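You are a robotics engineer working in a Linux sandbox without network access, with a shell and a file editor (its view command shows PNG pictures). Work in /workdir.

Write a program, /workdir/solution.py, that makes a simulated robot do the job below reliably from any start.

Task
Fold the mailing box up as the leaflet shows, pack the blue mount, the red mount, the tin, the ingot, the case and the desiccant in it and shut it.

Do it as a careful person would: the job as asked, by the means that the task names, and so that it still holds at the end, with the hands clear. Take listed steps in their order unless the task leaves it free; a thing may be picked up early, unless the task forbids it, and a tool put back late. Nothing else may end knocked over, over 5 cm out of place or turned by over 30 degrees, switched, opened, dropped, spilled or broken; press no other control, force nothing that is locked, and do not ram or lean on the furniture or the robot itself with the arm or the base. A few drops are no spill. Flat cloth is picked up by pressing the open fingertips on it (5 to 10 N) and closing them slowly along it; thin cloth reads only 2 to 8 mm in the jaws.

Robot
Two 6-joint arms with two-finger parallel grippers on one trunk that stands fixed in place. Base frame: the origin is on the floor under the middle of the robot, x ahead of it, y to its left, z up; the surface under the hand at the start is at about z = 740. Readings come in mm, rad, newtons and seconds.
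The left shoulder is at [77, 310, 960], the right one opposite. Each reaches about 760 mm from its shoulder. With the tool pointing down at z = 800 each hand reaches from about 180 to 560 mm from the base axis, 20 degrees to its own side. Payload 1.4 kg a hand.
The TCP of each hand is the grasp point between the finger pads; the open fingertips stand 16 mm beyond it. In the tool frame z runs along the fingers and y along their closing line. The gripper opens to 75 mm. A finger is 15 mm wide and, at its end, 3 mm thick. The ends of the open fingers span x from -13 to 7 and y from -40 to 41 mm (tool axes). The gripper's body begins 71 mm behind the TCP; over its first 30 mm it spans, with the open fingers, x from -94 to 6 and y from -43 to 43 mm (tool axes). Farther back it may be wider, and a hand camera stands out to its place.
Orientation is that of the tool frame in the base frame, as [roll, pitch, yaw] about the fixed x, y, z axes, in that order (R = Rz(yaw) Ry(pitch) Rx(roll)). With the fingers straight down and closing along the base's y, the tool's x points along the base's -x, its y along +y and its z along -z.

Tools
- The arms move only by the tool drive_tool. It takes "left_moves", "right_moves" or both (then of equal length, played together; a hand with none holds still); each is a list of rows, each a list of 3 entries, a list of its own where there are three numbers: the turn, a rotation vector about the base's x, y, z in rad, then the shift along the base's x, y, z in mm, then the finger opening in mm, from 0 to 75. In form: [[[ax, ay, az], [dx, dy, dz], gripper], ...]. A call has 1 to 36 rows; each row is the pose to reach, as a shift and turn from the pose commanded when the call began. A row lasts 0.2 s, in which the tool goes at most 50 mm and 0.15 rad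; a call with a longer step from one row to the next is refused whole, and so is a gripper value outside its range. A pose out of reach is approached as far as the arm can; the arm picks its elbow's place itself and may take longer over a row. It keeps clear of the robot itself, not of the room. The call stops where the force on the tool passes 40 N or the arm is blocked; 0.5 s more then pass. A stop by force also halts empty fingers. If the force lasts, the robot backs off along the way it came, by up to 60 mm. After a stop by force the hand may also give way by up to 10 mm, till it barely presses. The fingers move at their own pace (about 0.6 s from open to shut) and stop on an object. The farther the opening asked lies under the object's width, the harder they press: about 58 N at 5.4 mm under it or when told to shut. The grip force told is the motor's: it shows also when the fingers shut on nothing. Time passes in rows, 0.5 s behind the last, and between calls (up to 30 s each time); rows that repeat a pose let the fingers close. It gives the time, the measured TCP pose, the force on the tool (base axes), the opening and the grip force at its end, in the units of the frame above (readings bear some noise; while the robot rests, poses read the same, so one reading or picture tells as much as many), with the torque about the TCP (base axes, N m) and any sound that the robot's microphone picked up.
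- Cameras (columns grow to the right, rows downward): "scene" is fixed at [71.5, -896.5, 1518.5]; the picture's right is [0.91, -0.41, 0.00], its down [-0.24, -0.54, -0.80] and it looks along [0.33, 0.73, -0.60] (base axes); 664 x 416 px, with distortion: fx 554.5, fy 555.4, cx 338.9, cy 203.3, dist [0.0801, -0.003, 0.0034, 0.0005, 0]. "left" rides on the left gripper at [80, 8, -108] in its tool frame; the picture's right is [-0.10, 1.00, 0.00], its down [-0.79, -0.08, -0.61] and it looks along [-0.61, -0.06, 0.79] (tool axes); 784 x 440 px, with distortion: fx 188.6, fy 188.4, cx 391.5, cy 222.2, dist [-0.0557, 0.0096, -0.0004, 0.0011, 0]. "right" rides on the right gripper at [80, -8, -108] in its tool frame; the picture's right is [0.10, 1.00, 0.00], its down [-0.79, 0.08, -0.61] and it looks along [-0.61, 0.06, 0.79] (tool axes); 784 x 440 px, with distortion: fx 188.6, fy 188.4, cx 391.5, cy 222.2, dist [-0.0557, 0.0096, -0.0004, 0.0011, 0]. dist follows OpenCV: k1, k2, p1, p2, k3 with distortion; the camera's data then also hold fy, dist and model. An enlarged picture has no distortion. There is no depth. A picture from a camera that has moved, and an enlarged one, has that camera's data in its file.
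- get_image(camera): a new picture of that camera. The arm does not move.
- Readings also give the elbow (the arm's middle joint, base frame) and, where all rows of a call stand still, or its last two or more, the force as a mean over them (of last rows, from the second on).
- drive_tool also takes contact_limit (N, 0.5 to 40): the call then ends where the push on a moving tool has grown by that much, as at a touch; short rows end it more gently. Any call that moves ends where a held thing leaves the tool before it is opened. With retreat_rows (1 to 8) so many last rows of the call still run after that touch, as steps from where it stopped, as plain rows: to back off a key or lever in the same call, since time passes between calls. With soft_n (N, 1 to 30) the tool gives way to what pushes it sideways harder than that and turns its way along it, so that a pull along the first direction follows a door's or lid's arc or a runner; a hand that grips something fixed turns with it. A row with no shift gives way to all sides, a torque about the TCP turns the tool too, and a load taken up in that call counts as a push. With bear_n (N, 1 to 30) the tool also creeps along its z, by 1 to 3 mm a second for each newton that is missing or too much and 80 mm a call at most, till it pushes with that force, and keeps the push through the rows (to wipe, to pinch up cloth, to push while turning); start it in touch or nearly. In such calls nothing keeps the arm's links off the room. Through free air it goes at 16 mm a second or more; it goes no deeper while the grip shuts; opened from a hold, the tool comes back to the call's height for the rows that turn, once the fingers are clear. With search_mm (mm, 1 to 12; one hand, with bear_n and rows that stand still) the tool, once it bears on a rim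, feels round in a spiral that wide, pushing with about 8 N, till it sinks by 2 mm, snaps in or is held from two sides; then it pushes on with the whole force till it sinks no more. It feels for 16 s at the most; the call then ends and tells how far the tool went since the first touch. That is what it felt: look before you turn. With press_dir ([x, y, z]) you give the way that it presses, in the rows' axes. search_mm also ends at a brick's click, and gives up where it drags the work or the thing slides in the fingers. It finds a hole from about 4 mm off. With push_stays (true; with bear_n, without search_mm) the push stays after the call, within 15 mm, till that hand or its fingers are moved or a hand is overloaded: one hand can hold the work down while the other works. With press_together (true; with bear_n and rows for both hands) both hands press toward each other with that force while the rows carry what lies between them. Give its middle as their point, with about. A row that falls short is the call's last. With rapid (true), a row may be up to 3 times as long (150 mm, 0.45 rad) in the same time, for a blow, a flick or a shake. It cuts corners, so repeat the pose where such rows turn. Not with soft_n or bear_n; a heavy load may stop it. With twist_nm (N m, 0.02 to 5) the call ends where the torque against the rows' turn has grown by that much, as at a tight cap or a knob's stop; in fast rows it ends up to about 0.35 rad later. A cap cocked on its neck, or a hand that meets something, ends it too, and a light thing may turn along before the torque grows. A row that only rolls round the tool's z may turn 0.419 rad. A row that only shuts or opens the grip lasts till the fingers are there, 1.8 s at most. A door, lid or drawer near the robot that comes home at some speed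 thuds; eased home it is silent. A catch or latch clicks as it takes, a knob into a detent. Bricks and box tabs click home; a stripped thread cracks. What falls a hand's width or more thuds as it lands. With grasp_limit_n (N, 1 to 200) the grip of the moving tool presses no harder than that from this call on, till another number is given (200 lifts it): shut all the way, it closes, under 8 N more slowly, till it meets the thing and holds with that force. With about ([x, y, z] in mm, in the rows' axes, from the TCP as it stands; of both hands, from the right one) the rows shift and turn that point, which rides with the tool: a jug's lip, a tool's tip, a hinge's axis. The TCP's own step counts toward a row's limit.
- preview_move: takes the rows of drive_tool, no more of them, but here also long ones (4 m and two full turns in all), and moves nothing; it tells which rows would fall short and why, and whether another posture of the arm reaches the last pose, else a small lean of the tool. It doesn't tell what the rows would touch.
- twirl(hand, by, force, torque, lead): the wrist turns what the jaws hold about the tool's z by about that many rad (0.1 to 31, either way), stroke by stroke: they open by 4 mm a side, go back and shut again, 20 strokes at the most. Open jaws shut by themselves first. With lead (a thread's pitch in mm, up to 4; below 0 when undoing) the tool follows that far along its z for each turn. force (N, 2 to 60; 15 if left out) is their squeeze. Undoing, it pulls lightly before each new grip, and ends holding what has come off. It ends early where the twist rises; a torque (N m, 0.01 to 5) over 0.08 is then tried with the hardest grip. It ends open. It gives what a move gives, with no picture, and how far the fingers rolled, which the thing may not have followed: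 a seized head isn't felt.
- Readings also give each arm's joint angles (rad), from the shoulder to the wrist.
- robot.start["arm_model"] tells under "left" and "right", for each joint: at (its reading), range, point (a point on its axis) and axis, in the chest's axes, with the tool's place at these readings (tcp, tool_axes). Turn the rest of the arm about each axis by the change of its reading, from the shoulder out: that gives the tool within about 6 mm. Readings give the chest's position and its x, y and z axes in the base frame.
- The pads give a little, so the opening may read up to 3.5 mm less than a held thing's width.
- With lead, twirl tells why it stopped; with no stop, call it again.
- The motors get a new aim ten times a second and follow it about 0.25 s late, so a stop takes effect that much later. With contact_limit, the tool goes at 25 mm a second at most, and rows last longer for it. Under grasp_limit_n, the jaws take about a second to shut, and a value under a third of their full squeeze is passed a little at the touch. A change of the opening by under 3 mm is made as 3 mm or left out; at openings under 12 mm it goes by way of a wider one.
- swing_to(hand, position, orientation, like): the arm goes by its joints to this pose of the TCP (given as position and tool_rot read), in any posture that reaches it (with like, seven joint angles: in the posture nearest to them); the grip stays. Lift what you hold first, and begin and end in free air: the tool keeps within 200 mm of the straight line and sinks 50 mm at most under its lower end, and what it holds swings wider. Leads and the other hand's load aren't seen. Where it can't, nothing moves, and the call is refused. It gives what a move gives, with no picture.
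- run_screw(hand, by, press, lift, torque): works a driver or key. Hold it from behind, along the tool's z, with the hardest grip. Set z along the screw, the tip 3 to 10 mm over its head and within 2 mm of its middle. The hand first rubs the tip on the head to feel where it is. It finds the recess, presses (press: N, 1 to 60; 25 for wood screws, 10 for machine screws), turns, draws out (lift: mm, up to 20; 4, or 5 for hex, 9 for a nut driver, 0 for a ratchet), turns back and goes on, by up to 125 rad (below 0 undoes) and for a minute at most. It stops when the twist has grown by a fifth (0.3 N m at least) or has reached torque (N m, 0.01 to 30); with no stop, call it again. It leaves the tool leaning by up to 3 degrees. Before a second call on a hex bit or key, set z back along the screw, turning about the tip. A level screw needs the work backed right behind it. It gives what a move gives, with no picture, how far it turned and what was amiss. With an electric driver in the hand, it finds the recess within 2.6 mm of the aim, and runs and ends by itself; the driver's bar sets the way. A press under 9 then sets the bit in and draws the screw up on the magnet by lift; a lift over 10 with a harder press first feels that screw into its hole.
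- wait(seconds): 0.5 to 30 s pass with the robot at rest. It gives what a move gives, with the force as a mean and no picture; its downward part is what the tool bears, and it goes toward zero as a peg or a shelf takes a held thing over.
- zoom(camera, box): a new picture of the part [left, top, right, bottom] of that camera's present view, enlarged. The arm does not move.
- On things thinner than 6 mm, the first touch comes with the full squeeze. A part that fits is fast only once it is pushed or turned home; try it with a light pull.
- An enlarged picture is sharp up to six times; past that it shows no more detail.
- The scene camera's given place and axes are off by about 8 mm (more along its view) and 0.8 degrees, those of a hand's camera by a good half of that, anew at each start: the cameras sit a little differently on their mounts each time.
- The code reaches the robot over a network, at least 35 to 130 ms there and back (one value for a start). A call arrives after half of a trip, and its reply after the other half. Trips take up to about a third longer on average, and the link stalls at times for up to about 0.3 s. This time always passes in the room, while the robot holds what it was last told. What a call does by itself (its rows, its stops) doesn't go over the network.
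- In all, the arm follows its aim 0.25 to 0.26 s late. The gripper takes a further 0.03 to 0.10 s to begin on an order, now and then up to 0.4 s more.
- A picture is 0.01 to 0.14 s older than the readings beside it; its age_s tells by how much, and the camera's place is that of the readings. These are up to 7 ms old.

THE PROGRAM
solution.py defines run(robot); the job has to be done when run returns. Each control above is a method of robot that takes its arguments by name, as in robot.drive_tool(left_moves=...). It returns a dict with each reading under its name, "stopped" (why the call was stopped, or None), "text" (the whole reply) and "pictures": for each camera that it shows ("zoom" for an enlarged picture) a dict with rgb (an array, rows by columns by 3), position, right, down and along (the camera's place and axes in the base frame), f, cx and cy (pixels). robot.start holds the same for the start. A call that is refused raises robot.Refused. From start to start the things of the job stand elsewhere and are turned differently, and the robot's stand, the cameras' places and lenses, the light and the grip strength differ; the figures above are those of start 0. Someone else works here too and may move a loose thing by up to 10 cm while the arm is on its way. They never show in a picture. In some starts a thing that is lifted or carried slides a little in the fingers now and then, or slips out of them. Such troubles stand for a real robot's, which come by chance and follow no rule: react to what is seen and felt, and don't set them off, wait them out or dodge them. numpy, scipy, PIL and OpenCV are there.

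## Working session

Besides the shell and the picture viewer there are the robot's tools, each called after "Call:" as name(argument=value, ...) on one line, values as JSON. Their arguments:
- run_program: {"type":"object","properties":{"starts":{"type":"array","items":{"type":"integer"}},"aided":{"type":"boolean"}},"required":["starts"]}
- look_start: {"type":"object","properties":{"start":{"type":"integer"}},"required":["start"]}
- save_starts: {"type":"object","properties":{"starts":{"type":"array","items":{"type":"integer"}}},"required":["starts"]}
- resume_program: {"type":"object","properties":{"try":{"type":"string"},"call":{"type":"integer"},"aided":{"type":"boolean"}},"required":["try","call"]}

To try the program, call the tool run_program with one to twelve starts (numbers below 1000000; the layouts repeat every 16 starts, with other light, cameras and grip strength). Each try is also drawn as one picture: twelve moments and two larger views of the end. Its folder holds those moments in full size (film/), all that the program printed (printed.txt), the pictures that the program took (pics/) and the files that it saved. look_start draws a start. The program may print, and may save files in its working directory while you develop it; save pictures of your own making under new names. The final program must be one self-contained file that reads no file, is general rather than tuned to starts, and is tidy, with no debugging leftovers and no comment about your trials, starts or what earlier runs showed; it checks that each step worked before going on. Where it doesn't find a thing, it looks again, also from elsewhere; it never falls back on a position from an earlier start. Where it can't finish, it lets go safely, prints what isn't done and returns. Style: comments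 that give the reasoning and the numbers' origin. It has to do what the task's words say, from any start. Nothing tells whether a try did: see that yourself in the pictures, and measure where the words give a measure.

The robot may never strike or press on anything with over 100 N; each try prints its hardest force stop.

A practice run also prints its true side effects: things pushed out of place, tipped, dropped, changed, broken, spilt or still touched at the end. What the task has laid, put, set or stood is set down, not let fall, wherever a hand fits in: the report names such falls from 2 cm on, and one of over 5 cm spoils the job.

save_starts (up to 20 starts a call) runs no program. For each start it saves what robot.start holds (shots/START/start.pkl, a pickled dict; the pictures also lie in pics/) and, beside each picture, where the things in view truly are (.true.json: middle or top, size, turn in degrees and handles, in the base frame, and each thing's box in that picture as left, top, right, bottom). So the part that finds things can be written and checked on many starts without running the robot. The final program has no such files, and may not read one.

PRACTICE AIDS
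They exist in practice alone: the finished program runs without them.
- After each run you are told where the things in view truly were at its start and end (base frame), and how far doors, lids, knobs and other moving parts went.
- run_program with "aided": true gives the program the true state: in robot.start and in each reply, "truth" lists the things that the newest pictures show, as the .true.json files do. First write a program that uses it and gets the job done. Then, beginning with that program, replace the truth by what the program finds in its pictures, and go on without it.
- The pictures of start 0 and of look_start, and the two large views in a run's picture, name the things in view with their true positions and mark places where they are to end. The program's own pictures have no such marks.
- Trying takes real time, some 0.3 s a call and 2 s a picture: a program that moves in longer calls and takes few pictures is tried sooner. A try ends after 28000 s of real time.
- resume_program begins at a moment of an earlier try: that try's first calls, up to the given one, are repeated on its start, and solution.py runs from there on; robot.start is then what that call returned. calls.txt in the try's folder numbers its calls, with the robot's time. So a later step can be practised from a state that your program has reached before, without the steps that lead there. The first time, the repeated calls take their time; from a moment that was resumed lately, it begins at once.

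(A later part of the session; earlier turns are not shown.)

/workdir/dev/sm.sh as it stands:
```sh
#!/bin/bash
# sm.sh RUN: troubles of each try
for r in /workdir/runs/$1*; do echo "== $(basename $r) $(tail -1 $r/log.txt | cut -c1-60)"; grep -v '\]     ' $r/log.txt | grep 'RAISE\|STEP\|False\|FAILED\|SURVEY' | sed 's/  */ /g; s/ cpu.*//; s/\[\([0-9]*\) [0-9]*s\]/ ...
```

Call:
run_program(starts=[161,164,169,170,171,172,174,167,162,165], aided=true)

```text
start 161: the program ran to its end; ended at 1420 s after 788 calls; force stops 0; side effects: none; picture: runs/102_start161/film.png
truly, at the start (base frame, mm): mailing box middle [362.0, 145.0, 741.0], turned 48.0 degrees; blue mount middle [217.0, -164.0, 749.0], turned -102.0 degrees; mailing box inside top [361.0, 146.0, 743.0], turned 48.0 degrees; red mount middle [294.0, -301.0, 749.0], turned 141.0 degrees; tin middle [303.0, -103.0, 750.0], turned -49.0 degrees; ingot middle [486.0, -218.0, 748.0], turned 88.0 degrees; case middle [384.0, -219.0, 749.0], turned -167.0 degrees; desiccant middle [413.0, -160.0, 751.0], turned -86.0 degrees; mailing box left side middle [282.0, 55.0, 741.0], turned to 0.0 degrees (shut 90.0, open 0.0); mailing box left front ear middle [366.0, -19.0, 741.0], turned to -0.0 degrees (shut 90.0, open 0.0); mailing box front wall middle [445.0, 72.0, 741.0], turned to -0.0 degrees (shut 90.0, open 0.0); mailing box left back ear middle [200.0, 128.0, 741.0], turned to 0.0 degrees (shut 90.0, open 0.0); mailing box back wall middle [279.0, 219.0, 741.0], turned to -0.0 degrees (shut 90.0, open 0.0); mailing box wall top middle [465.0, 54.0, 741.0], turned to -0.0 degrees (shut 90.0, open 0.0); mailing box inner wall middle [485.0, 36.0, 741.0], turned to -0.0 degrees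 (shut 90.0, open 0.0); mailing box right side middle [442.0, 236.0, 741.0], turned to 0.0 degrees (shut 90.0, open 0.0)
truly, at the end (base frame, mm): mailing box inside top [403.0, 53.0, 743.0], turned 1.0 degrees; mailing box back wall middle [402.0, 138.0, 766.0], turned to 87.6 degrees (shut 90.0, open 0.0); leaflet middle [671.0, 166.0, 873.0], turned -85.0 degrees; mailing box lid middle [403.0, 58.0, 786.0], turned to 94.5 degrees (shut 90.0, open 0.0); mailing box right side middle [499.0, 52.0, 766.0], turned to 89.6 degrees (shut 90.0, open 0.0); mailing box left lid wing middle [310.0, 54.0, 768.0], turned to 87.8 degrees (shut 90.0, open 0.0); mailing box wall top middle [403.0, -33.0, 790.0], turned to 80.6 degrees (shut 90.0, open 0.0); mailing box left side middle [306.0, 50.0, 766.0], turned to 89.6 degrees (shut 90.0, open 0.0); mailing box front wall middle [403.0, -36.0, 766.0], turned to 89.5 degrees (shut 90.0, open 0.0); mailing box lid flap middle [403.0, -24.0, 764.0], turned to 85.2 degrees (shut 90.0, open 0.0)
truly, parts that move: mailing box left side turns from 90 (shut) to 0 (open) degrees: 0 at the start, 0 to 144.3 on the way, 89.6 at the end; mailing box left front ear turns from 90 (shut) to 0 (open) degrees: -0 at the start, -18.4 to 145.5 on the way, 89.6 at the end; mailing box front wall turns from 90 (shut) to 0 (open) degrees: -0 at the start, -0.6 to 90.8 on the way, 89.5 at the end; mailing box left back ear turns from 90 (shut) to 0 (open) degrees: 0 at the start, -18.7 to 144.6 on the way, 89.4 at the end; mailing box back wall turns from 90 (shut) to 0 (open) degrees: -0 at the start, -2 to 90.5 on the way, 87.6 at the end; mailing box wall top turns from 90 (shut) to 0 (open) degrees: -0 at the start, -0.1 to 98 on the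 way, 80.6 at the end; mailing box inner wall turns from 90 (shut) to 0 (open) degrees: -0 at the start, -0.1 to 108.5 on the way, 98.4 at the end; mailing box right side turns from 90 (shut) to 0 (open) degrees: 0 at the start, 0 to 147.1 on the way, 89.6 at the end

start 164: the program ran to its end; ended at 1602 s after 879 calls; force stops 0; side effects: none; picture: runs/102_start164/film.png
truly, at the start (base frame, mm): mailing box middle [419.0, 184.0, 741.0], turned -2.0 degrees; blue mount middle [461.0, -146.0, 749.0], turned 166.0 degrees; mailing box inside top [419.0, 186.0, 743.0], turned -2.0 degrees; red mount middle [288.0, -197.0, 749.0], turned -21.0 degrees; tin middle [325.0, -74.0, 750.0], turned -45.0 degrees; ingot middle [354.0, -286.0, 748.0], turned 109.0 degrees; case middle [405.0, -58.0, 749.0], turned 0.0 degrees; desiccant middle [558.0, -107.0, 751.0], turned -88.0 degrees; mailing box left front ear middle [295.0, 76.0, 741.0], turned to -0.0 degrees (shut 90.0, open 0.0); mailing box left side middle [299.0, 189.0, 741.0], turned to 0.0 degrees (shut 90.0, open 0.0); mailing box front wall middle [415.0, 74.0, 741.0], turned to -0.0 degrees (shut 90.0, open 0.0); mailing box wall top middle [415.0, 46.0, 741.0], turned to -0.0 degrees (shut 90.0, open 0.0); mailing box inner wall middle [414.0, 20.0, 741.0], turned to 0.0 degrees (shut 90.0, open 0.0); mailing box left back ear middle [303.0, 299.0, 741.0], turned to 0.0 degrees (shut 90.0, open 0.0); mailing box back wall middle [423.0, 295.0, 741.0], turned to -0.0 degrees (shut 90.0, open 0.0); mailing box right front ear middle [536.0, 68.0, 741.0], turned to -0.0 degrees (shut 90.0, open 0.0)
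truly, at the end (base frame, mm): mailing box middle [408.0, 56.0, 741.0], turned 2.0 degrees; blue mount middle [459.0, 99.0, 752.0], turned -178.0 degrees; tin middle [350.0, 89.0, 753.0], turned -123.0 degrees; case middle [412.0, 29.0, 752.0], turned -89.0 degrees; mailing box right back ear middle [475.0, 141.0, 766.0], turned to 89.6 degrees (shut 90.0, open 0.0); mailing box back wall middle [405.0, 143.0, 766.0], turned to 87.5 degrees (shut 90.0, open 0.0); mailing box left back ear middle [336.0, 137.0, 765.0], turned to 89.4 degrees (shut 90.0, open 0.0); mailing box right lid wing middle [500.0, 63.0, 768.0], turned to 88.7 degrees (shut 90.0, open 0.0); mailing box right side middle [504.0, 59.0, 766.0], turned to 89.5 degrees (shut 90.0, open 0.0); mailing box lid middle [408.0, 63.0, 787.0], turned to 94.3 degrees (shut 90.0, open 0.0); leaflet middle [783.0, 190.0, 873.0], turned -96.0 degrees; mailing box wall top middle [410.0, -28.0, 790.0], turned to 81.5 degrees (shut 90.0, open 0.0); mailing box left lid wing middle [315.0, 58.0, 768.0], turned to 88.9 degrees (shut 90.0, open 0.0); mailing box front wall middle [410.0, -31.0, 766.0], turned to 89.5 degrees (shut 90.0, open 0.0); mailing box left side middle [311.0, 53.0, 766.0], turned to 90.0 degrees (shut 90.0, open 0.0); mailing box inner wall middle [410.0, -24.0, 767.0], turned to 97.9 degrees (shut 90.0, open 0.0)
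truly, parts that move: mailing box left front ear turns from 90 (shut) to 0 (open) degrees: -0 at the start, -24.4 to 145 on the way, 89.6 at the end; mailing box left side turns from 90 (shut) to 0 (open) degrees: 0 at the start, 0 to 146.6 on the way, 90 at the end; mailing box front wall turns from 90 (shut) to 0 (open) degrees: -0 at the start, -0.9 to 90.7 on the way, 89.5 at the end; mailing box wall top turns from 90 (shut) to 0 (open) degrees: -0 at the start, -0.1 to 97.7 on the way, 81.5 at the end; mailing box inner wall turns from 90 (shut) to 0 (open) degrees: 0 at the start, 0 to 109.4 on the way, 97.9 at the end; mailing box left back ear turns from 90 (shut) to 0 (open) degrees: 0 at the start, -24.8 to 144.4 on the way, 89.4 at the end; mailing box back wall turns from 90 (shut) to 0 (open) degrees: -0 at the start, -1.9 to 90.5 on the way, 87.5 at the end; mailing box right front ear turns from 90 (shut) to 0 (open) degrees: -0 at the start, -27.2 to 146.2 on the way, 89.6 at the end

start 169: the program ran to its end; ended at 1472 s after 853 calls; force stops 1, the hardest at 40 N; side effects: none; picture: runs/102_start169/film.png
truly, at the start (base frame, mm): mailing box middle [374.0, 107.0, 741.0], turned 7.0 degrees; blue mount middle [214.0, -106.0, 749.0], turned -132.0 degrees; mailing box inside top [374.0, 108.0, 743.0], turned 7.0 degrees; red mount middle [280.0, -233.0, 749.0], turned -51.0 degrees; tin middle [245.0, -393.0, 750.0], turned -86.0 degrees; ingot middle [358.0, -252.0, 748.0], turned -137.0 degrees; case middle [380.0, -375.0, 749.0], turned 18.0 degrees; desiccant middle [428.0, -286.0, 751.0], turned 56.0 degrees; mailing box left front ear middle [269.0, -20.0, 741.0], turned to -0.0 degrees (shut 90.0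, open 0.0); mailing box wall top middle [391.0, -30.0, 741.0], turned to -0.0 degrees (shut 90.0, open 0.0); mailing box inner wall middle [395.0, -57.0, 741.0], turned to 0.0 degrees (shut 90.0, open 0.0); mailing box front wall middle [388.0, -3.0, 741.0], turned to -0.0 degrees (shut 90.0, open 0.0); mailing box left side middle [255.0, 92.0, 741.0], turned to 0.0 degrees (shut 90.0, open 0.0); mailing box right front ear middle [508.0, 10.0, 741.0], turned to -0.0 degrees (shut 90.0, open 0.0); mailing box left back ear middle [241.0, 201.0, 741.0], turned to 0.0 degrees (shut 90.0, open 0.0); mailing box back wall middle [360.0, 217.0, 741.0], turned to -0.0 degrees (shut 90.0, open 0.0)
truly, at the end (base frame, mm): mailing box middle [389.0, 45.0, 741.0], turned 1.0 degrees; blue mount middle [443.0, 86.0, 752.0], turned -147.0 degrees; mailing box inside top [389.0, 46.0, 743.0], turned 1.0 degrees; mailing box right back ear middle [458.0, 129.0, 766.0], turned to 89.7 degrees (shut 90.0, open 0.0); mailing box back wall middle [388.0, 132.0, 766.0], turned to 87.5 degrees (shut 90.0, open 0.0); mailing box left back ear middle [319.0, 127.0, 765.0], turned to 89.4 degrees (shut 90.0, open 0.0); mailing box right lid wing middle [482.0, 50.0, 768.0], turned to 88.3 degrees (shut 90.0, open 0.0); mailing box right side middle [486.0, 46.0, 766.0], turned to 89.6 degrees (shut 90.0, open 0.0); mailing box lid middle [389.0, 52.0, 787.0], turned to 94.3 degrees (shut 90.0, open 0.0); leaflet middle [699.0, 48.0, 873.0], turned -97.0 degrees; mailing box wall top middle [390.0, -39.0, 790.0], turned to 82.5 degrees (shut 90.0, open 0.0); mailing box left front ear middle [323.0, -39.0, 765.0], turned to 89.6 degrees (shut 90.0, open 0.0); mailing box left lid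 wing middle [296.0, 48.0, 768.0], turned to 88.1 degrees (shut 90.0, open 0.0); mailing box front wall middle [390.0, -42.0, 766.0], turned to 89.5 degrees (shut 90.0, open 0.0); mailing box left side middle [293.0, 44.0, 766.0], turned to 90.5 degrees (shut 90.0, open 0.0); mailing box inner wall middle [390.0, -35.0, 767.0], turned to 96.6 degrees (shut 90.0, open 0.0)
truly, parts that move: mailing box left front ear turns from 90 (shut) to 0 (open) degrees: -0 at the start, -22.6 to 146.5 on the way, 89.6 at the end; mailing box wall top turns from 90 (shut) to 0 (open) degrees: -0 at the start, -0.1 to 97.7 on the way, 82.5 at the end; mailing box inner wall turns from 90 (shut) to 0 (open) degrees: 0 at the start, 0 to 110.2 on the way, 96.6 at the end; mailing box front wall turns from 90 (shut) to 0 (open) degrees: -0 at the start, -1.4 to 90.8 on the way, 89.5 at the end; mailing box left side turns from 90 (shut) to 0 (open) degrees: 0 at the start, 0 to 145.9 on the way, 90.5 at the end; mailing box right front ear turns from 90 (shut) to 0 (open) degrees: -0 at the start, -27.2 to 145.6 on the way, 89.6 at the end; mailing box left back ear turns from 90 (shut) to 0 (open) degrees: 0 at the start, -22.9 to 143.8 on the way, 89.4 at the end; mailing box back wall turns from 90 (shut) to 0 (open) degrees: -0 at the start, -2 to 90.5 on the way, 87.5 at the end

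start 170: the program ran to its end; ended at 1590 s after 880 calls; force stops 0; side effects: none; picture: runs/102_start170/film.png
truly, at the start (base frame, mm): mailing box middle [409.0, 154.0, 741.0], turned 24.0 degrees; blue mount middle [444.0, -116.0, 749.0], turned 18.0 degrees; mailing box inside top [409.0, 156.0, 743.0], turned 24.0 degrees; red mount middle [315.0, -355.0, 749.0], turned -22.0 degrees; tin middle [296.0, -197.0, 750.0], turned 80.0 degrees; ingot middle [332.0, -82.0, 748.0], turned 98.0 degrees; case middle [462.0, -216.0, 749.0], turned 92.0 degrees; desiccant middle [605.0, -147.0, 751.0], turned -162.0 degrees; mailing box left side middle [300.0, 104.0, 741.0], turned to 0.0 degrees (shut 90.0, open 0.0); mailing box left front ear middle [346.0, 2.0, 741.0], turned to -0.0 degrees (shut 90.0, open 0.0); mailing box left back ear middle [254.0, 205.0, 741.0], turned to 0.0 degrees (shut 90.0, open 0.0); mailing box front wall middle [455.0, 53.0, 741.0], turned to -0.0 degrees (shut 90.0, open 0.0); mailing box back wall middle [364.0, 255.0, 741.0], turned to -0.0 degrees (shut 90.0, open 0.0); mailing box wall top middle [467.0, 28.0, 741.0], turned to -0.0 degrees (shut 90.0, open 0.0); mailing box inner wall middle [478.0, 4.0, 741.0], turned to -0.0 degrees (shut 90.0, open 0.0); mailing box left lid wing middle [218.0, 308.0, 741.0], turned to 0.0 degrees (shut 90.0, open 0.0)
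truly, at the end (base frame, mm): mailing box middle [415.0, 48.0, 741.0], turned 2.0 degrees; mailing box inside top [415.0, 49.0, 743.0], turned 2.0 degrees; case middle [421.0, 20.0, 752.0], turned 91.0 degrees; desiccant middle [365.0, 17.0, 754.0], turned 170.0 degrees; mailing box right back ear middle [483.0, 133.0, 766.0], turned to 89.8 degrees (shut 90.0, open 0.0); mailing box back wall middle [413.0, 135.0, 766.0], turned to 87.5 degrees (shut 90.0, open 0.0); mailing box left back ear middle [344.0, 129.0, 765.0], turned to 89.4 degrees (shut 90.0, open 0.0); mailing box right lid wing middle [507.0, 55.0, 767.0], turned to 88.8 degrees (shut 90.0, open 0.0); mailing box right side middle [512.0, 50.0, 766.0], turned to 89.6 degrees (shut 90.0, open 0.0); mailing box lid middle [415.0, 55.0, 786.0], turned to 94.8 degrees (shut 90.0, open 0.0); leaflet middle [781.0, 135.0, 873.0], turned -93.0 degrees; mailing box wall top middle [417.0, -36.0, 790.0], turned to 80.7 degrees (shut 90.0, open 0.0); mailing box left front ear middle [350.0, -37.0, 765.0], turned to 89.6 degrees (shut 90.0, open 0.0); mailing box left lid wing middle [322.0, 50.0, 767.0], turned to 88.0 degrees (shut 90.0, open 0.0); mailing box front wall middle [418.0, -39.0, 766.0], turned to 89.5 degrees (shut 90.0, open 0.0); mailing box left side middle [319.0, 45.0, 766.0], turned to 90.3 degrees (shut 90.0, open 0.0)
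truly, parts that move: mailing box left side turns from 90 (shut) to 0 (open) degrees: 0 at the start, 0 to 145.9 on the way, 90.3 at the end; mailing box left front ear turns from 90 (shut) to 0 (open) degrees: -0 at the start, -22.7 to 146 on the way, 89.6 at the end; mailing box left back ear turns from 90 (shut) to 0 (open) degrees: 0 at the start, -23 to 143.7 on the way, 89.4 at the end; mailing box front wall turns from 90 (shut) to 0 (open) degrees: -0 at the start, -1.6 to 90.7 on the way, 89.5 at the end; mailing box back wall turns from 90 (shut) to 0 (open) degrees: -0 at the start, -2 to 90.5 on the way, 87.5 at the end; mailing box wall top turns from 90 (shut) to 0 (open) degrees: -0 at the start, -0.1 to 97.6 on the way, 80.7 at the end; mailing box inner wall turns from 90 (shut) to 0 (open) degrees: -0 at the start, -0 to 110.4 on the way, 98.3 at the end; mailing box left lid wing turns from 90 (shut) to 0 (open) degrees: 0 at the start, 0 to 151 on the way, 88 at the end

start 171: the program ran to its end; ended at 1473 s after 826 calls; force stops 1, the hardest at 40 N; side effects: none; picture: runs/102_start171/film.png
truly, at the start (base frame, mm): mailing box middle [486.0, 104.0, 741.0], turned 12.0 degrees; blue mount middle [295.0, -130.0, 749.0], turned -10.0 degrees; mailing box inside top [486.0, 105.0, 743.0], turned 12.0 degrees; red mount middle [545.0, -189.0, 749.0], turned 103.0 degrees; tin middle [363.0, -283.0, 750.0], turned -66.0 degrees; ingot middle [513.0, -272.0, 748.0], turned -11.0 degrees; case middle [608.0, -185.0, 749.0], turned 81.0 degrees; desiccant middle [448.0, -367.0, 751.0], turned 138.0 degrees; mailing box left front ear middle [393.0, -32.0, 741.0], turned to -0.0 degrees (shut 90.0, open 0.0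); mailing box left side middle [368.0, 78.0, 741.0], turned to 0.0 degrees (shut 90.0, open 0.0); mailing box left back ear middle [345.0, 185.0, 741.0], turned to 0.0 degrees (shut 90.0, open 0.0); mailing box front wall middle [510.0, -5.0, 741.0], turned to -0.0 degrees (shut 90.0, open 0.0); mailing box wall top middle [516.0, -31.0, 741.0], turned to -0.0 degrees (shut 90.0, open 0.0); mailing box inner wall middle [522.0, -58.0, 741.0], turned to 0.0 degrees (shut 90.0, open 0.0); mailing box back wall middle [462.0, 212.0, 741.0], turned to -0.0 degrees (shut 90.0, open 0.0); mailing box left lid wing middle [331.0, 294.0, 741.0], turned to 0.0 degrees (shut 90.0, open 0.0)
truly, at the end (base frame, mm): mailing box middle [399.0, 53.0, 741.0], turned 2.0 degrees; mailing box inside top [399.0, 54.0, 743.0], turned 2.0 degrees; mailing box right back ear middle [466.0, 138.0, 766.0], turned to 89.8 degrees (shut 90.0, open 0.0); mailing box back wall middle [396.0, 140.0, 766.0], turned to 87.5 degrees (shut 90.0, open 0.0); mailing box left back ear middle [327.0, 134.0, 765.0], turned to 89.4 degrees (shut 90.0, open 0.0); mailing box right lid wing middle [491.0, 60.0, 768.0], turned to 88.4 degrees (shut 90.0, open 0.0); mailing box right side middle [495.0, 56.0, 766.0], turned to 89.6 degrees (shut 90.0, open 0.0); mailing box lid middle [399.0, 60.0, 787.0], turned to 94.5 degrees (shut 90.0, open 0.0); leaflet middle [757.0, 117.0, 873.0], turned -88.0 degrees; mailing box wall top middle [401.0, -31.0, 790.0], turned to 80.2 degrees (shut 90.0, open 0.0); mailing box left lid wing middle [306.0, 54.0, 768.0], turned to 88.0 degrees (shut 90.0, open 0.0); mailing box front wall middle [402.0, -34.0, 766.0], turned to 89.5 degrees (shut 90.0, open 0.0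); mailing box left side middle [302.0, 50.0, 766.0], turned to 90.3 degrees (shut 90.0, open 0.0); mailing box inner wall middle [401.0, -27.0, 767.0], turned to 98.8 degrees (shut 90.0, open 0.0); mailing box right front ear middle [469.0, -29.0, 766.0], turned to 89.6 degrees (shut 90.0, open 0.0)
truly, parts that move: mailing box left front ear turns from 90 (shut) to 0 (open) degrees: -0 at the start, -21.3 to 146 on the way, 89.6 at the end; mailing box left side turns from 90 (shut) to 0 (open) degrees: 0 at the start, 0 to 145.4 on the way, 90.3 at the end; mailing box left back ear turns from 90 (shut) to 0 (open) degrees: 0 at the start, -21.6 to 143.6 on the way, 89.4 at the end; mailing box front wall turns from 90 (shut) to 0 (open) degrees: -0 at the start, -1 to 91 on the way, 89.5 at the end; mailing box wall top turns from 90 (shut) to 0 (open) degrees: -0 at the start, -0.1 to 97.9 on the way, 80.2 at the end; mailing box inner wall turns from 90 (shut) to 0 (open) degrees: 0 at the start, -0.1 to 109.2 on the way, 98.8 at the end; mailing box back wall turns from 90 (shut) to 0 (open) degrees: -0 at the start, -1.9 to 90.5 on the way, 87.5 at the end; mailing box left lid wing turns from 90 (shut) to 0 (open) degrees: 0 at the start, 0 to 151.1 on the way, 88 at the end

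start 172: the program ran to its end; ended at 1461 s after 840 calls; force stops 0; side effects: none; picture: runs/102_start172/film.png
truly, at the start (base frame, mm): mailing box middle [432.0, 135.0, 741.0], turned 17.0 degrees; blue mount middle [581.0, -169.0, 749.0], turned 29.0 degrees; mailing box inside top [431.0, 137.0, 743.0], turned 17.0 degrees; red mount middle [322.0, -202.0, 749.0], turned 149.0 degrees; tin middle [419.0, -319.0, 750.0], turned -147.0 degrees; ingot middle [485.0, -208.0, 748.0], turned 170.0 degrees; case middle [534.0, -319.0, 749.0], turned 172.0 degrees; desiccant middle [457.0, -111.0, 751.0], turned -152.0 degrees; mailing box left side middle [316.0, 101.0, 741.0], turned to 0.0 degrees (shut 90.0, open 0.0); mailing box left front ear middle [348.0, -7.0, 741.0], turned to -0.0 degrees (shut 90.0, open 0.0); mailing box left back ear middle [285.0, 207.0, 741.0], turned to 0.0 degrees (shut 90.0, open 0.0); mailing box front wall middle [463.0, 29.0, 741.0], turned to -0.0 degrees (shut 90.0, open 0.0); mailing box wall top middle [471.0, 3.0, 741.0], turned to -0.0 degrees (shut 90.0, open 0.0); mailing box inner wall middle [479.0, -23.0, 741.0], turned to 0.0 degrees (shut 90.0, open 0.0); mailing box back wall middle [400.0, 242.0, 741.0], turned to -0.0 degrees (shut 90.0, open 0.0); mailing box left lid wing middle [263.0, 314.0, 741.0], turned to 0.0 degrees (shut 90.0, open 0.0)
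truly, at the end (base frame, mm): mailing box middle [419.0, 51.0, 741.0], turned 2.0 degrees; blue mount middle [470.0, 93.0, 752.0], turned 60.0 degrees; mailing box inside top [419.0, 52.0, 743.0], turned 2.0 degrees; red mount middle [417.0, 90.0, 752.0], turned 120.0 degrees; ingot middle [470.0, 17.0, 751.0], turned -87.0 degrees; desiccant middle [371.0, 16.0, 754.0], turned 173.0 degrees; mailing box right back ear middle [486.0, 136.0, 766.0], turned to 89.7 degrees (shut 90.0, open 0.0); mailing box back wall middle [416.0, 138.0, 766.0], turned to 87.5 degrees (shut 90.0, open 0.0); mailing box left back ear middle [347.0, 132.0, 765.0], turned to 89.4 degrees (shut 90.0, open 0.0); mailing box right lid wing middle [511.0, 58.0, 768.0], turned to 88.0 degrees (shut 90.0, open 0.0); mailing box right side middle [515.0, 54.0, 766.0], turned to 89.5 degrees (shut 90.0, open 0.0); mailing box lid middle [418.0, 58.0, 787.0], turned to 94.3 degrees (shut 90.0, open 0.0); leaflet middle [751.0, 132.0, 873.0], turned -83.0 degrees; mailing box wall top middle [421.0, -33.0, 790.0], turned to 81.0 degrees (shut 90.0, open 0.0); mailing box left lid wing middle [326.0, 52.0, 768.0], turned to 87.9 degrees (shut 90.0, open 0.0); mailing box left front ear middle [354.0, -35.0, 765.0], turned to 89.6 degrees (shut 90.0, open 0.0)
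truly, parts that move: mailing box left side turns from 90 (shut) to 0 (open) degrees: 0 at the start, 0 to 139.3 on the way, 90.1 at the end; mailing box left front ear turns from 90 (shut) to 0 (open) degrees: -0 at the start, -6.8 to 146.2 on the way, 89.6 at the end; mailing box left back ear turns from 90 (shut) to 0 (open) degrees: 0 at the start, -7 to 142.9 on the way, 89.4 at the end; mailing box front wall turns from 90 (shut) to 0 (open) degrees: -0 at the start, -2.1 to 92.3 on the way, 89.5 at the end; mailing box wall top turns from 90 (shut) to 0 (open) degrees: -0 at the start, -0.1 to 96.5 on the way, 81 at the end; mailing box inner wall turns from 90 (shut) to 0 (open) degrees: 0 at the start, 0 to 109.7 on the way, 98.1 at the end; mailing box back wall turns from 90 (shut) to 0 (open) degrees: -0 at the start, -2 to 90.5 on the way, 87.5 at the end; mailing box left lid wing turns from 90 (shut) to 0 (open) degrees: 0 at the start, 0 to 150.9 on the way, 87.9 at the end

start 174: the program ran to its end; ended at 1646 s after 929 calls; force stops 0; side effects: none; picture: runs/102_start174/film.png
truly, at the start (base frame, mm): mailing box middle [496.0, 235.0, 741.0], turned -31.0 degrees; blue mount middle [510.0, -25.0, 749.0], turned -134.0 degrees; mailing box inside top [496.0, 236.0, 743.0], turned -31.0 degrees; red mount middle [560.0, -333.0, 749.0], turned 117.0 degrees; tin middle [453.0, -270.0, 750.0], turned -53.0 degrees; ingot middle [656.0, -184.0, 748.0], turned 14.0 degrees; case middle [621.0, -110.0, 749.0], turned 127.0 degrees; desiccant middle [366.0, -188.0, 751.0], turned 14.0 degrees; mailing box inner wall middle [412.0, 93.0, 741.0], turned to 0.0 degrees (shut 90.0, open 0.0); mailing box left front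 ear middle [335.0, 199.0, 741.0], turned to -0.0 degrees (shut 90.0, open 0.0); mailing box wall top middle [425.0, 116.0, 741.0], turned to -0.0 degrees (shut 90.0, open 0.0); mailing box front wall middle [439.0, 139.0, 741.0], turned to -0.0 degrees (shut 90.0, open 0.0); mailing box left side middle [392.0, 296.0, 741.0], turned to 0.0 degrees (shut 90.0, open 0.0); mailing box right front ear middle [542.0, 77.0, 741.0], turned to -0.0 degrees (shut 90.0, open 0.0); mailing box right side middle [600.0, 173.0, 741.0], turned to 0.0 degrees (shut 90.0, open 0.0); mailing box left back ear middle [448.0, 391.0, 741.0], turned to 0.0 degrees (shut 90.0, open 0.0)
truly, at the end (base frame, mm): mailing box middle [404.0, 45.0, 741.0], turned 1.0 degrees; mailing box inside top [404.0, 47.0, 743.0], turned 1.0 degrees; mailing box right back ear middle [472.0, 130.0, 766.0], turned to 89.7 degrees (shut 90.0, open 0.0); mailing box back wall middle [402.0, 133.0, 766.0], turned to 87.5 degrees (shut 90.0, open 0.0); mailing box left back ear middle [333.0, 128.0, 766.0], turned to 89.4 degrees (shut 90.0, open 0.0); mailing box right lid wing middle [496.0, 51.0, 767.0], turned to 88.6 degrees (shut 90.0, open 0.0); mailing box right side middle [500.0, 47.0, 766.0], turned to 89.7 degrees (shut 90.0, open 0.0); mailing box lid middle [404.0, 52.0, 786.0], turned to 94.8 degrees (shut 90.0, open 0.0); mailing box wall top middle [405.0, -38.0, 790.0], turned to 81.1 degrees (shut 90.0, open 0.0); mailing box left lid wing middle [311.0, 48.0, 767.0], turned to 87.8 degrees (shut 90.0, open 0.0); mailing box left front ear middle [338.0, -39.0, 766.0], turned to 89.6 degrees (shut 90.0, open 0.0); mailing box left side middle [307.0, 44.0, 766.0], turned to 89.8 degrees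 (shut 90.0, open 0.0); mailing box front wall middle [405.0, -42.0, 766.0], turned to 89.5 degrees (shut 90.0, open 0.0); mailing box inner wall middle [405.0, -35.0, 767.0], turned to 98.0 degrees (shut 90.0, open 0.0); mailing box right front ear middle [473.0, -37.0, 766.0], turned to 89.6 degrees (shut 90.0, open 0.0); leaflet middle [852.0, 91.0, 873.0], turned -92.0 degrees
truly, parts that move: mailing box inner wall turns from 90 (shut) to 0 (open) degrees: 0 at the start, 0 to 109.2 on the way, 98 at the end; mailing box left front ear turns from 90 (shut) to 0 (open) degrees: -0 at the start, -20.2 to 145.6 on the way, 89.6 at the end; mailing box wall top turns from 90 (shut) to 0 (open) degrees: -0 at the start, -0.1 to 98 on the way, 81.1 at the end; mailing box front wall turns from 90 (shut) to 0 (open) degrees: -0 at the start, -1.1 to 91.1 on the way, 89.5 at the end; mailing box left side turns from 90 (shut) to 0 (open) degrees: 0 at the start, 0 to 145 on the way, 89.8 at the end; mailing box right front ear turns from 90 (shut) to 0 (open) degrees: -0 at the start, -25.2 to 145.9 on the way, 89.6 at the end; mailing box right side turns from 90 (shut) to 0 (open) degrees: 0 at the start, 0 to 146.8 on the way, 89.7 at the end; mailing box left back ear turns from 90 (shut) to 0 (open) degrees: 0 at the start, -20.5 to 144.5 on the way, 89.4 at the end

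start 167: the program ran to its end; ended at 1448 s after 828 calls; force stops 0; side effects: none; picture: runs/102_start167/film.png
truly, at the start (base frame, mm): mailing box middle [468.0, 92.0, 741.0], turned -3.0 degrees; blue mount middle [373.0, -186.0, 749.0], turned -61.0 degrees; mailing box inside top [468.0, 94.0, 743.0], turned -3.0 degrees; red mount middle [502.0, -272.0, 749.0], turned -158.0 degrees; tin middle [481.0, -377.0, 750.0], turned 49.0 degrees; ingot middle [696.0, -197.0, 748.0], turned -62.0 degrees; case middle [607.0, -236.0, 749.0], turned 175.0 degrees; desiccant middle [401.0, -302.0, 751.0], turned 25.0 degrees; mailing box left front ear middle [342.0, -14.0, 741.0], turned to -0.0 degrees (shut 90.0, open 0.0); mailing box left side middle [348.0, 99.0, 741.0], turned to 0.0 degrees (shut 90.0, open 0.0); mailing box front wall middle [463.0, -18.0, 741.0], turned to -0.0 degrees (shut 90.0, open 0.0); mailing box wall top middle [461.0, -45.0, 741.0], turned to -0.0 degrees (shut 90.0, open 0.0); mailing box inner wall middle [460.0, -72.0, 741.0], turned to 0.0 degrees (shut 90.0, open 0.0); mailing box left back ear middle [354.0, 209.0, 741.0], turned to 0.0 degrees (shut 90.0, open 0.0); mailing box back wall middle [474.0, 203.0, 741.0], turned to -0.0 degrees (shut 90.0, open 0.0); mailing box right front ear middle [583.0, -26.0, 741.0], turned to -0.0 degrees (shut 90.0, open 0.0)
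truly, at the end (base frame, mm): mailing box middle [394.0, 52.0, 741.0], turned 2.0 degrees; mailing box inside top [394.0, 54.0, 743.0], turned 2.0 degrees; mailing box back wall middle [392.0, 140.0, 766.0], turned to 87.5 degrees (shut 90.0, open 0.0); mailing box right lid wing middle [486.0, 59.0, 768.0], turned to 88.4 degrees (shut 90.0, open 0.0); mailing box right side middle [491.0, 55.0, 766.0], turned to 89.5 degrees (shut 90.0, open 0.0); mailing box lid middle [394.0, 59.0, 787.0], turned to 94.3 degrees (shut 90.0, open 0.0); mailing box wall top middle [396.0, -32.0, 790.0], turned to 81.5 degrees (shut 90.0, open 0.0); mailing box left lid wing middle [301.0, 54.0, 768.0], turned to 87.9 degrees (shut 90.0, open 0.0); mailing box left front ear middle [329.0, -33.0, 765.0], turned to 89.6 degrees (shut 90.0, open 0.0); mailing box left side middle [298.0, 49.0, 766.0], turned to 90.1 degrees (shut 90.0, open 0.0); mailing box front wall middle [397.0, -35.0, 766.0], turned to 89.5 degrees (shut 90.0, open 0.0); mailing box inner wall middle [396.0, -28.0, 767.0], turned to 97.5 degrees (shut 90.0, open 0.0); leaflet middle [776.0, 100.0, 873.0], turned -78.0 degrees
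truly, parts that move: mailing box left front ear turns from 90 (shut) to 0 (open) degrees: -0 at the start, -23.9 to 146.2 on the way, 89.6 at the end; mailing box left side turns from 90 (shut) to 0 (open) degrees: 0 at the start, -0.1 to 144.7 on the way, 90.1 at the end; mailing box front wall turns from 90 (shut) to 0 (open) degrees: -0 at the start, -0.8 to 91 on the way, 89.5 at the end; mailing box wall top turns from 90 (shut) to 0 (open) degrees: -0 at the start, -0.1 to 97.7 on the way, 81.5 at the end; mailing box inner wall turns from 90 (shut) to 0 (open) degrees: 0 at the start, 0 to 109.4 on the way, 97.5 at the end; mailing box left back ear turns from 90 (shut) to 0 (open) degrees: 0 at the start, -23.9 to 143 on the way, 89.4 at the end; mailing box back wall turns from 90 (shut) to 0 (open) degrees: -0 at the start, -1.9 to 90.5 on the way, 87.5 at the end; mailing box right front ear turns from 90 (shut) to 0 (open) degrees: -0 at the start, -26.2 to 145.6 on the way, 89.6 at the end

start 162: the program ran to its end; ended at 1389 s after 822 calls; force stops 1, the hardest at 40 N; side effects: none; picture: runs/102_start162/film.png
truly, at the start (base frame, mm): mailing box middle [363.0, 121.0, 741.0], turned -15.0 degrees; blue mount middle [325.0, -118.0, 749.0], turned 123.0 degrees; mailing box inside top [364.0, 123.0, 743.0], turned -15.0 degrees; red mount middle [447.0, -154.0, 749.0], turned -4.0 degrees; tin middle [226.0, -216.0, 750.0], turned -33.0 degrees; ingot middle [425.0, -287.0, 748.0], turned 118.0 degrees; case middle [521.0, -114.0, 749.0], turned 45.0 degrees; desiccant middle [522.0, -42.0, 751.0], turned 105.0 degrees; mailing box left front ear middle [217.0, 44.0, 741.0], turned to -0.0 degrees (shut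 90.0, open 0.0); mailing box front wall middle [334.0, 14.0, 741.0], turned to -0.0 degrees (shut 90.0, open 0.0); mailing box wall top middle [327.0, -12.0, 741.0], turned to -0.0 degrees (shut 90.0, open 0.0); mailing box inner wall middle [320.0, -38.0, 741.0], turned to 0.0 degrees (shut 90.0, open 0.0); mailing box left side middle [247.0, 153.0, 741.0], turned to 0.0 degrees (shut 90.0, open 0.0); mailing box right front ear middle [450.0, -19.0, 741.0], turned to -0.0 degrees (shut 90.0, open 0.0); mailing box left back ear middle [276.0, 259.0, 741.0], turned to 0.0 degrees (shut 90.0, open 0.0); mailing box right side middle [480.0, 90.0, 741.0], turned to 0.0 degrees (shut 90.0, open 0.0)
truly, at the end (base frame, mm): mailing box middle [396.0, 52.0, 741.0], turned 2.0 degrees; blue mount middle [445.0, 93.0, 752.0], turned 93.0 degrees; mailing box inside top [396.0, 54.0, 743.0], turned 2.0 degrees; tin middle [338.0, 86.0, 753.0], turned -122.0 degrees; case middle [401.0, 22.0, 752.0], turned 91.0 degrees; desiccant middle [350.0, 16.0, 754.0], turned -34.0 degrees; mailing box right back ear middle [462.0, 138.0, 766.0], turned to 89.4 degrees (shut 90.0, open 0.0); mailing box back wall middle [393.0, 140.0, 766.0], turned to 87.5 degrees (shut 90.0, open 0.0); mailing box left back ear middle [323.0, 133.0, 766.0], turned to 89.4 degrees (shut 90.0, open 0.0); mailing box right lid wing middle [488.0, 60.0, 768.0], turned to 87.8 degrees (shut 90.0, open 0.0); mailing box right side middle [492.0, 56.0, 766.0], turned to 89.5 degrees (shut 90.0, open 0.0); leaflet middle [755.0, 220.0, 873.0], turned -91.0 degrees; mailing box lid middle [395.0, 60.0, 787.0], turned to 94.3 degrees (shut 90.0, open 0.0); mailing box wall top middle [398.0, -31.0,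 790.0], turned to 81.0 degrees (shut 90.0, open 0.0); mailing box left front ear middle [331.0, -33.0, 766.0], turned to 89.6 degrees (shut 90.0, open 0.0); mailing box left lid wing middle [303.0, 54.0, 768.0], turned to 88.9 degrees (shut 90.0, open 0.0)
truly, parts that move: mailing box left front ear turns from 90 (shut) to 0 (open) degrees: -0 at the start, -4.7 to 146.5 on the way, 89.6 at the end; mailing box front wall turns from 90 (shut) to 0 (open) degrees: -0 at the start, -1.2 to 91.8 on the way, 89.5 at the end; mailing box wall top turns from 90 (shut) to 0 (open) degrees: -0 at the start, -0.1 to 98 on the way, 81 at the end; mailing box inner wall turns from 90 (shut) to 0 (open) degrees: 0 at the start, 0 to 106.1 on the way, 98.1 at the end; mailing box left side turns from 90 (shut) to 0 (open) degrees: 0 at the start, 0 to 137.8 on the way, 89.6 at the end; mailing box right front ear turns from 90 (shut) to 0 (open) degrees: -0 at the start, -25.5 to 145.1 on the way, 89.6 at the end; mailing box left back ear turns from 90 (shut) to 0 (open) degrees: 0 at the start, -4.8 to 142.8 on the way, 89.4 at the end; mailing box right side turns from 90 (shut) to 0 (open) degrees: 0 at the start, 0 to 146.9 on the way, 89.5 at the end

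start 165: the program ran to its end; ended at 1436 s after 826 calls; force stops 0; side effects: none; picture: runs/102_start165/film.png
truly, at the start (base frame, mm): mailing box middle [380.0, 240.0, 741.0], turned 16.0 degrees; blue mount middle [249.0, -110.0, 749.0], turned -25.0 degrees; mailing box inside top [380.0, 241.0, 743.0], turned 16.0 degrees; red mount middle [432.0, -36.0, 749.0], turned -152.0 degrees; tin middle [564.0, -172.0, 750.0], turned -179.0 degrees; ingot middle [459.0, -114.0, 748.0], turned -18.0 degrees; case middle [341.0, -162.0, 749.0], turned 111.0 degrees; desiccant middle [568.0, 26.0, 751.0], turned 45.0 degrees; mailing box left front ear middle [296.0, 98.0, 741.0], turned to -0.0 degrees (shut 90.0, open 0.0); mailing box left side middle [264.0, 206.0, 741.0], turned to 0.0 degrees (shut 90.0, open 0.0); mailing box front wall middle [411.0, 133.0, 741.0], turned to -0.0 degrees (shut 90.0, open 0.0); mailing box wall top middle [419.0, 107.0, 741.0], turned to -0.0 degrees (shut 90.0, open 0.0); mailing box inner wall middle [426.0, 81.0, 741.0], turned to 0.0 degrees (shut 90.0, open 0.0); mailing box left back ear middle [234.0, 312.0, 741.0], turned to 0.0 degrees (shut 90.0, open 0.0); mailing box back wall middle [349.0, 346.0, 741.0], turned to -0.0 degrees (shut 90.0, open 0.0); mailing box right front ear middle [527.0, 165.0, 741.0], turned to -0.0 degrees (shut 90.0, open 0.0)
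truly, at the end (base frame, mm): mailing box middle [396.0, 53.0, 741.0], turned 1.0 degrees; blue mount middle [448.0, 96.0, 752.0], turned -62.0 degrees; mailing box inside top [396.0, 55.0, 743.0], turned 1.0 degrees; red mount middle [396.0, 92.0, 752.0], turned -152.0 degrees; ingot middle [447.0, 20.0, 751.0], turned 93.0 degrees; case middle [399.0, 24.0, 752.0], turned 91.0 degrees; desiccant middle [346.0, 20.0, 754.0], turned -6.0 degrees; mailing box right back ear middle [463.0, 138.0, 766.0], turned to 89.8 degrees (shut 90.0, open 0.0); mailing box back wall middle [394.0, 141.0, 766.0], turned to 87.5 degrees (shut 90.0, open 0.0); leaflet middle [721.0, 319.0, 873.0], turned -74.0 degrees; mailing box left back ear middle [324.0, 135.0, 765.0], turned to 89.4 degrees (shut 90.0, open 0.0); mailing box right lid wing middle [488.0, 60.0, 768.0], turned to 88.5 degrees (shut 90.0, open 0.0); mailing box right side middle [493.0, 56.0, 766.0], turned to 89.6 degrees (shut 90.0, open 0.0); mailing box lid middle [396.0, 60.0, 786.0], turned to 94.8 degrees (shut 90.0, open 0.0); mailing box wall top middle [398.0, -30.0, 790.0], turned to 80.8 degrees (shut 90.0, open 0.0); mailing box left lid wing middle [304.0, 56.0, 768.0], turned to 89.7 degrees (shut 90.0, open 0.0)
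truly, parts that move: mailing box left front ear turns from 90 (shut) to 0 (open) degrees: -0 at the start, -21.2 to 146.3 on the way, 89.6 at the end; mailing box left side turns from 90 (shut) to 0 (open) degrees: 0 at the start, 0 to 145.4 on the way, 90.2 at the end; mailing box front wall turns from 90 (shut) to 0 (open) degrees: -0 at the start, -2.1 to 91.3 on the way, 89.5 at the end; mailing box wall top turns from 90 (shut) to 0 (open) degrees: -0 at the start, -0.1 to 98.4 on the way, 80.8 at the end; mailing box inner wall turns from 90 (shut) to 0 (open) degrees: 0 at the start, 0 to 109.4 on the way, 98.2 at the end; mailing box left back ear turns from 90 (shut) to 0 (open) degrees: 0 at the start, -21.6 to 143.2 on the way, 89.4 at the end; mailing box back wall turns from 90 (shut) to 0 (open) degrees: -0 at the start, -2 to 90.5 on the way, 87.5 at the end; mailing box right front ear turns from 90 (shut) to 0 (open) degrees: -0 at the start, -25.7 to 143.3 on the way, 89.6 at the end
```

```bash
cd /workdir; sed -i 's/ play:[0-9]*//' /dev/null 2>/dev/null; dev/sm.sh 102 150 | sed 's/ play:[0-9]*//g; s/ abandon:[0-9]*//g; s/[0-9]* gauge|//; s/|[0-9]* \(far_side\|near_side\|front_ears\|crease_front_wall\|front_wall\|back_ears\|back_wall\|wings\|flap\|clear_way\)/ \1/g'; grep -h PLACED runs/102*/log.txt | awk '{print $NF}' | sort | head -3
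```

```text
== 102_start161 [788 1420s] DONE
78 clear_way|97 S far_side near_side front_ears crease_front_wall front_wall back_ears back_wall wings flap|557 pack|737 shut|788 end|
== 102_start162 [822 1389s] DONE
78 clear_way|97 S far_side|179 RAISE stopped (left hand): FORCE at 40 N  wait:287 fork:1455 g:59 stand_up:1502 near_side front_ears crease_front_wall front_wall back_ears back_wall wings flap|591 pack|771 shut|822 end|
== 102_start164 [879 1602s] DONE
78 clear_way|97 S far_side near_side front_ears crease_front_wall front_wall|421 RAISE row 3 (right hand): the held thing left the tool grip:358 seat_tabs:1691 act:1733|423 RAISE row 3 (right hand): the held thing left the tool grip:358 seat_tabs:1691 act:1733|425 RAISE row 3 (right hand): the held thing left the tool grip:358 seat_tabs:1691 act:1733|427 RAISE row 3 (right hand): the held thing left the tool grip:358 seat_tabs:1691 act:1733|429 RAISE row 3 (right hand): the held thing left the tool grip:358 seat_tabs:1691 act:1733|431 RAISE row 3 (right hand): the held thing left the tool grip:358 seat_tabs:1691 act:1733|433 RAISE row 3 (right hand): the held thing left the tool grip:358 seat_tabs:1691 act:1733|435 RAISE row 3 (right hand): the held thing left the tool grip:358 seat_tabs:1691 act:1733|437 RAISE row 3 (right hand): the held thing left the tool grip:358 seat_tabs:1691 act:1733|439 RAISE row 3 (right hand): the held thing left the tool grip:358 seat_tabs:1691 act:1733|441 RAISE row 3 (right hand): the held thing left the tool grip:358 seat_tabs:1691 act:1733|443 RAISE row 3 (right hand): the held thing left the tool grip:358 seat_tabs:1691 act:1733|446 RAISE the left hand went astray move:347 unhold:1533 act:1734 back_ears back_wall wings flap|664 pack|828 shut|879 end|
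== 102_start165 [826 1436s] DONE
78 clear_way|97 S|134 TRANSFER ingot False|152 S far_side near_side front_ears crease_front_wall front_wall|396 RAISE row 3 (right hand): the held thing left the tool grip:358 seat_tabs:1691 act:1733|398 RAISE row 3 (right hand): the held thing left the tool grip:358 seat_tabs:1691 act:1733|400 RAISE row 3 (right hand): the held thing left the tool grip:358 seat_tabs:1691 act:1733|402 RAISE row 3 (right hand): the held thing left the tool grip:358 seat_tabs:1691 act:1733|404 RAISE row 3 (right hand): the held thing left the tool grip:358 seat_tabs:1691 act:1733|406 RAISE row 3 (right hand): the held thing left the tool grip:358 seat_tabs:1691 act:1733|409 RAISE the left hand went astray move:347 unhold:1533 act:1734 back_ears back_wall wings flap|610 pack|775 shut|826 end|
== 102_start167 [828 1448s] DONE
78 clear_way|97 S far_side near_side front_ears crease_front_wall front_wall|360 RAISE row 3 (right hand): the held thing left the tool grip:358 seat_tabs:1691 act:1733|362 RAISE row 3 (right hand): the held thing left the tool grip:358 seat_tabs:1691 act:1733|370 RAISE the left hand went astray move:347 unhold:1533 act:1734 back_ears back_wall wings flap|570 pack|668 TRANSFER ingot False|687 S|777 shut|828 end|
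== 102_start169 [853 1472s] DONE
78 clear_way|97 S far_side near_side|246 RAISE stopped (left hand): FORCE at 40 N  wait:287 fork:1455 g:59 stand_up:1502 front_ears crease_front_wall front_wall back_ears back_wall wings flap|600 pack|706 S|802 shut|853 end|
== 102_start170 [880 1590s] DONE
78 clear_way|97 S far_side near_side front_ears crease_front_wall front_wall|353 RAISE row 3 (right hand): the held thing left the tool grip:358 seat_tabs:1691 act:1733|355 RAISE row 3 (right hand): the held thing left the tool grip:358 seat_tabs:1691 act:1733|364 RAISE row 3 (right hand): the held thing left the tool grip:358 seat_tabs:1691 act:1733|366 RAISE row 3 (right hand): the held thing left the tool grip:358 seat_tabs:1691 act:1733|372 RAISE row 1 (right hand): the held thing left the tool move:347 seat_tabs:1696 act:1733|374 RAISE row 3 (right hand): the held thing left the tool grip:358 seat_tabs:1691 act:1733|381 RAISE row 10 (right hand): the held thing left the tool move:347 seat_tabs:1696 act:1733|397 RAISE row 3 (right hand): the held thing left the tool grip:358 seat_tabs:1691 act:1733|400 RAISE the left hand went astray move:347 unhold:1533 act:1734|440 RAISE row 3 (right hand): the held thing left the tool grip:358 seat_tabs:1691 act:1733|453 RAISE the left hand went astray move:347 rise:887 travel:891 back_ears back_wall wings flap|665 pack|829 shut|880 end|
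== 102_start171 [826 1473s] DONE
78 clear_way|97 S far_side|189 RAISE row 3 (left hand): FORCE at 40 N  move:347 clamp:1415 scoop:1482 near_side front_ears crease_front_wall front_wall back_ears back_wall wings flap|595 pack|775 shut|826 end|
== 102_start172 [840 1461s] DONE
78 clear_way|97 S far_side near_side front_ears crease_front_wall front_wall|381 RAISE row 3 (right hand): the held thing left the tool grip:358 seat_tabs:1691 act:1733|383 RAISE row 3 (right hand): the held thing left the tool grip:358 seat_tabs:1691 act:1733|385 RAISE row 3 (right hand): the held thing left the tool grip:358 seat_tabs:1691 act:1733|387 RAISE row 3 (right hand): the held thing left the tool grip:358 seat_tabs:1691 act:1733|389 RAISE row 3 (right hand): the held thing left the tool grip:358 seat_tabs:1691 act:1733|391 RAISE row 3 (right hand): the held thing left the tool grip:358 seat_tabs:1691 act:1733|393 RAISE row 3 (right hand): the held thing left the tool grip:358 seat_tabs:1691 act:1733|395 RAISE row 3 (right hand): the held thing left the tool grip:358 seat_tabs:1691 act:1733|397 RAISE row 3 (right hand): the held thing left the tool grip:358 seat_tabs:1691 act:1733|399 RAISE row 3 (right hand): the held thing left the tool grip:358 seat_tabs:1691 act:1733|401 RAISE row 3 (right hand): the held thing left the tool grip:358 seat_tabs:1691 act:1733|403 RAISE row 3 (right hand): the held thing left the tool grip:358 seat_tabs:1691 act:1733|406 RAISE the left hand went astray move:347 unhold:1533 act:1734 back_ears back_wall wings flap|625 pack|789 shut|840 end|
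== 102_start174 [929 1646s] DONE
78 clear_way|97 S far_side|172 RAISE row 6 (left hand): the arm was blocked (hand on something outside) move:347 fork:1454 g:59 near_side front_ears crease_front_wall front_wall back_ears back_wall wings flap|619 pack|669 TRANSFER red mount False|688 S|805 RAISE row 1 (right hand): the held thing left the tool swing:376 convey:1222 transfer:1274|808 TRANSFER case False|828 S|878 shut|929 end|
0.67
0.67
0.71
```

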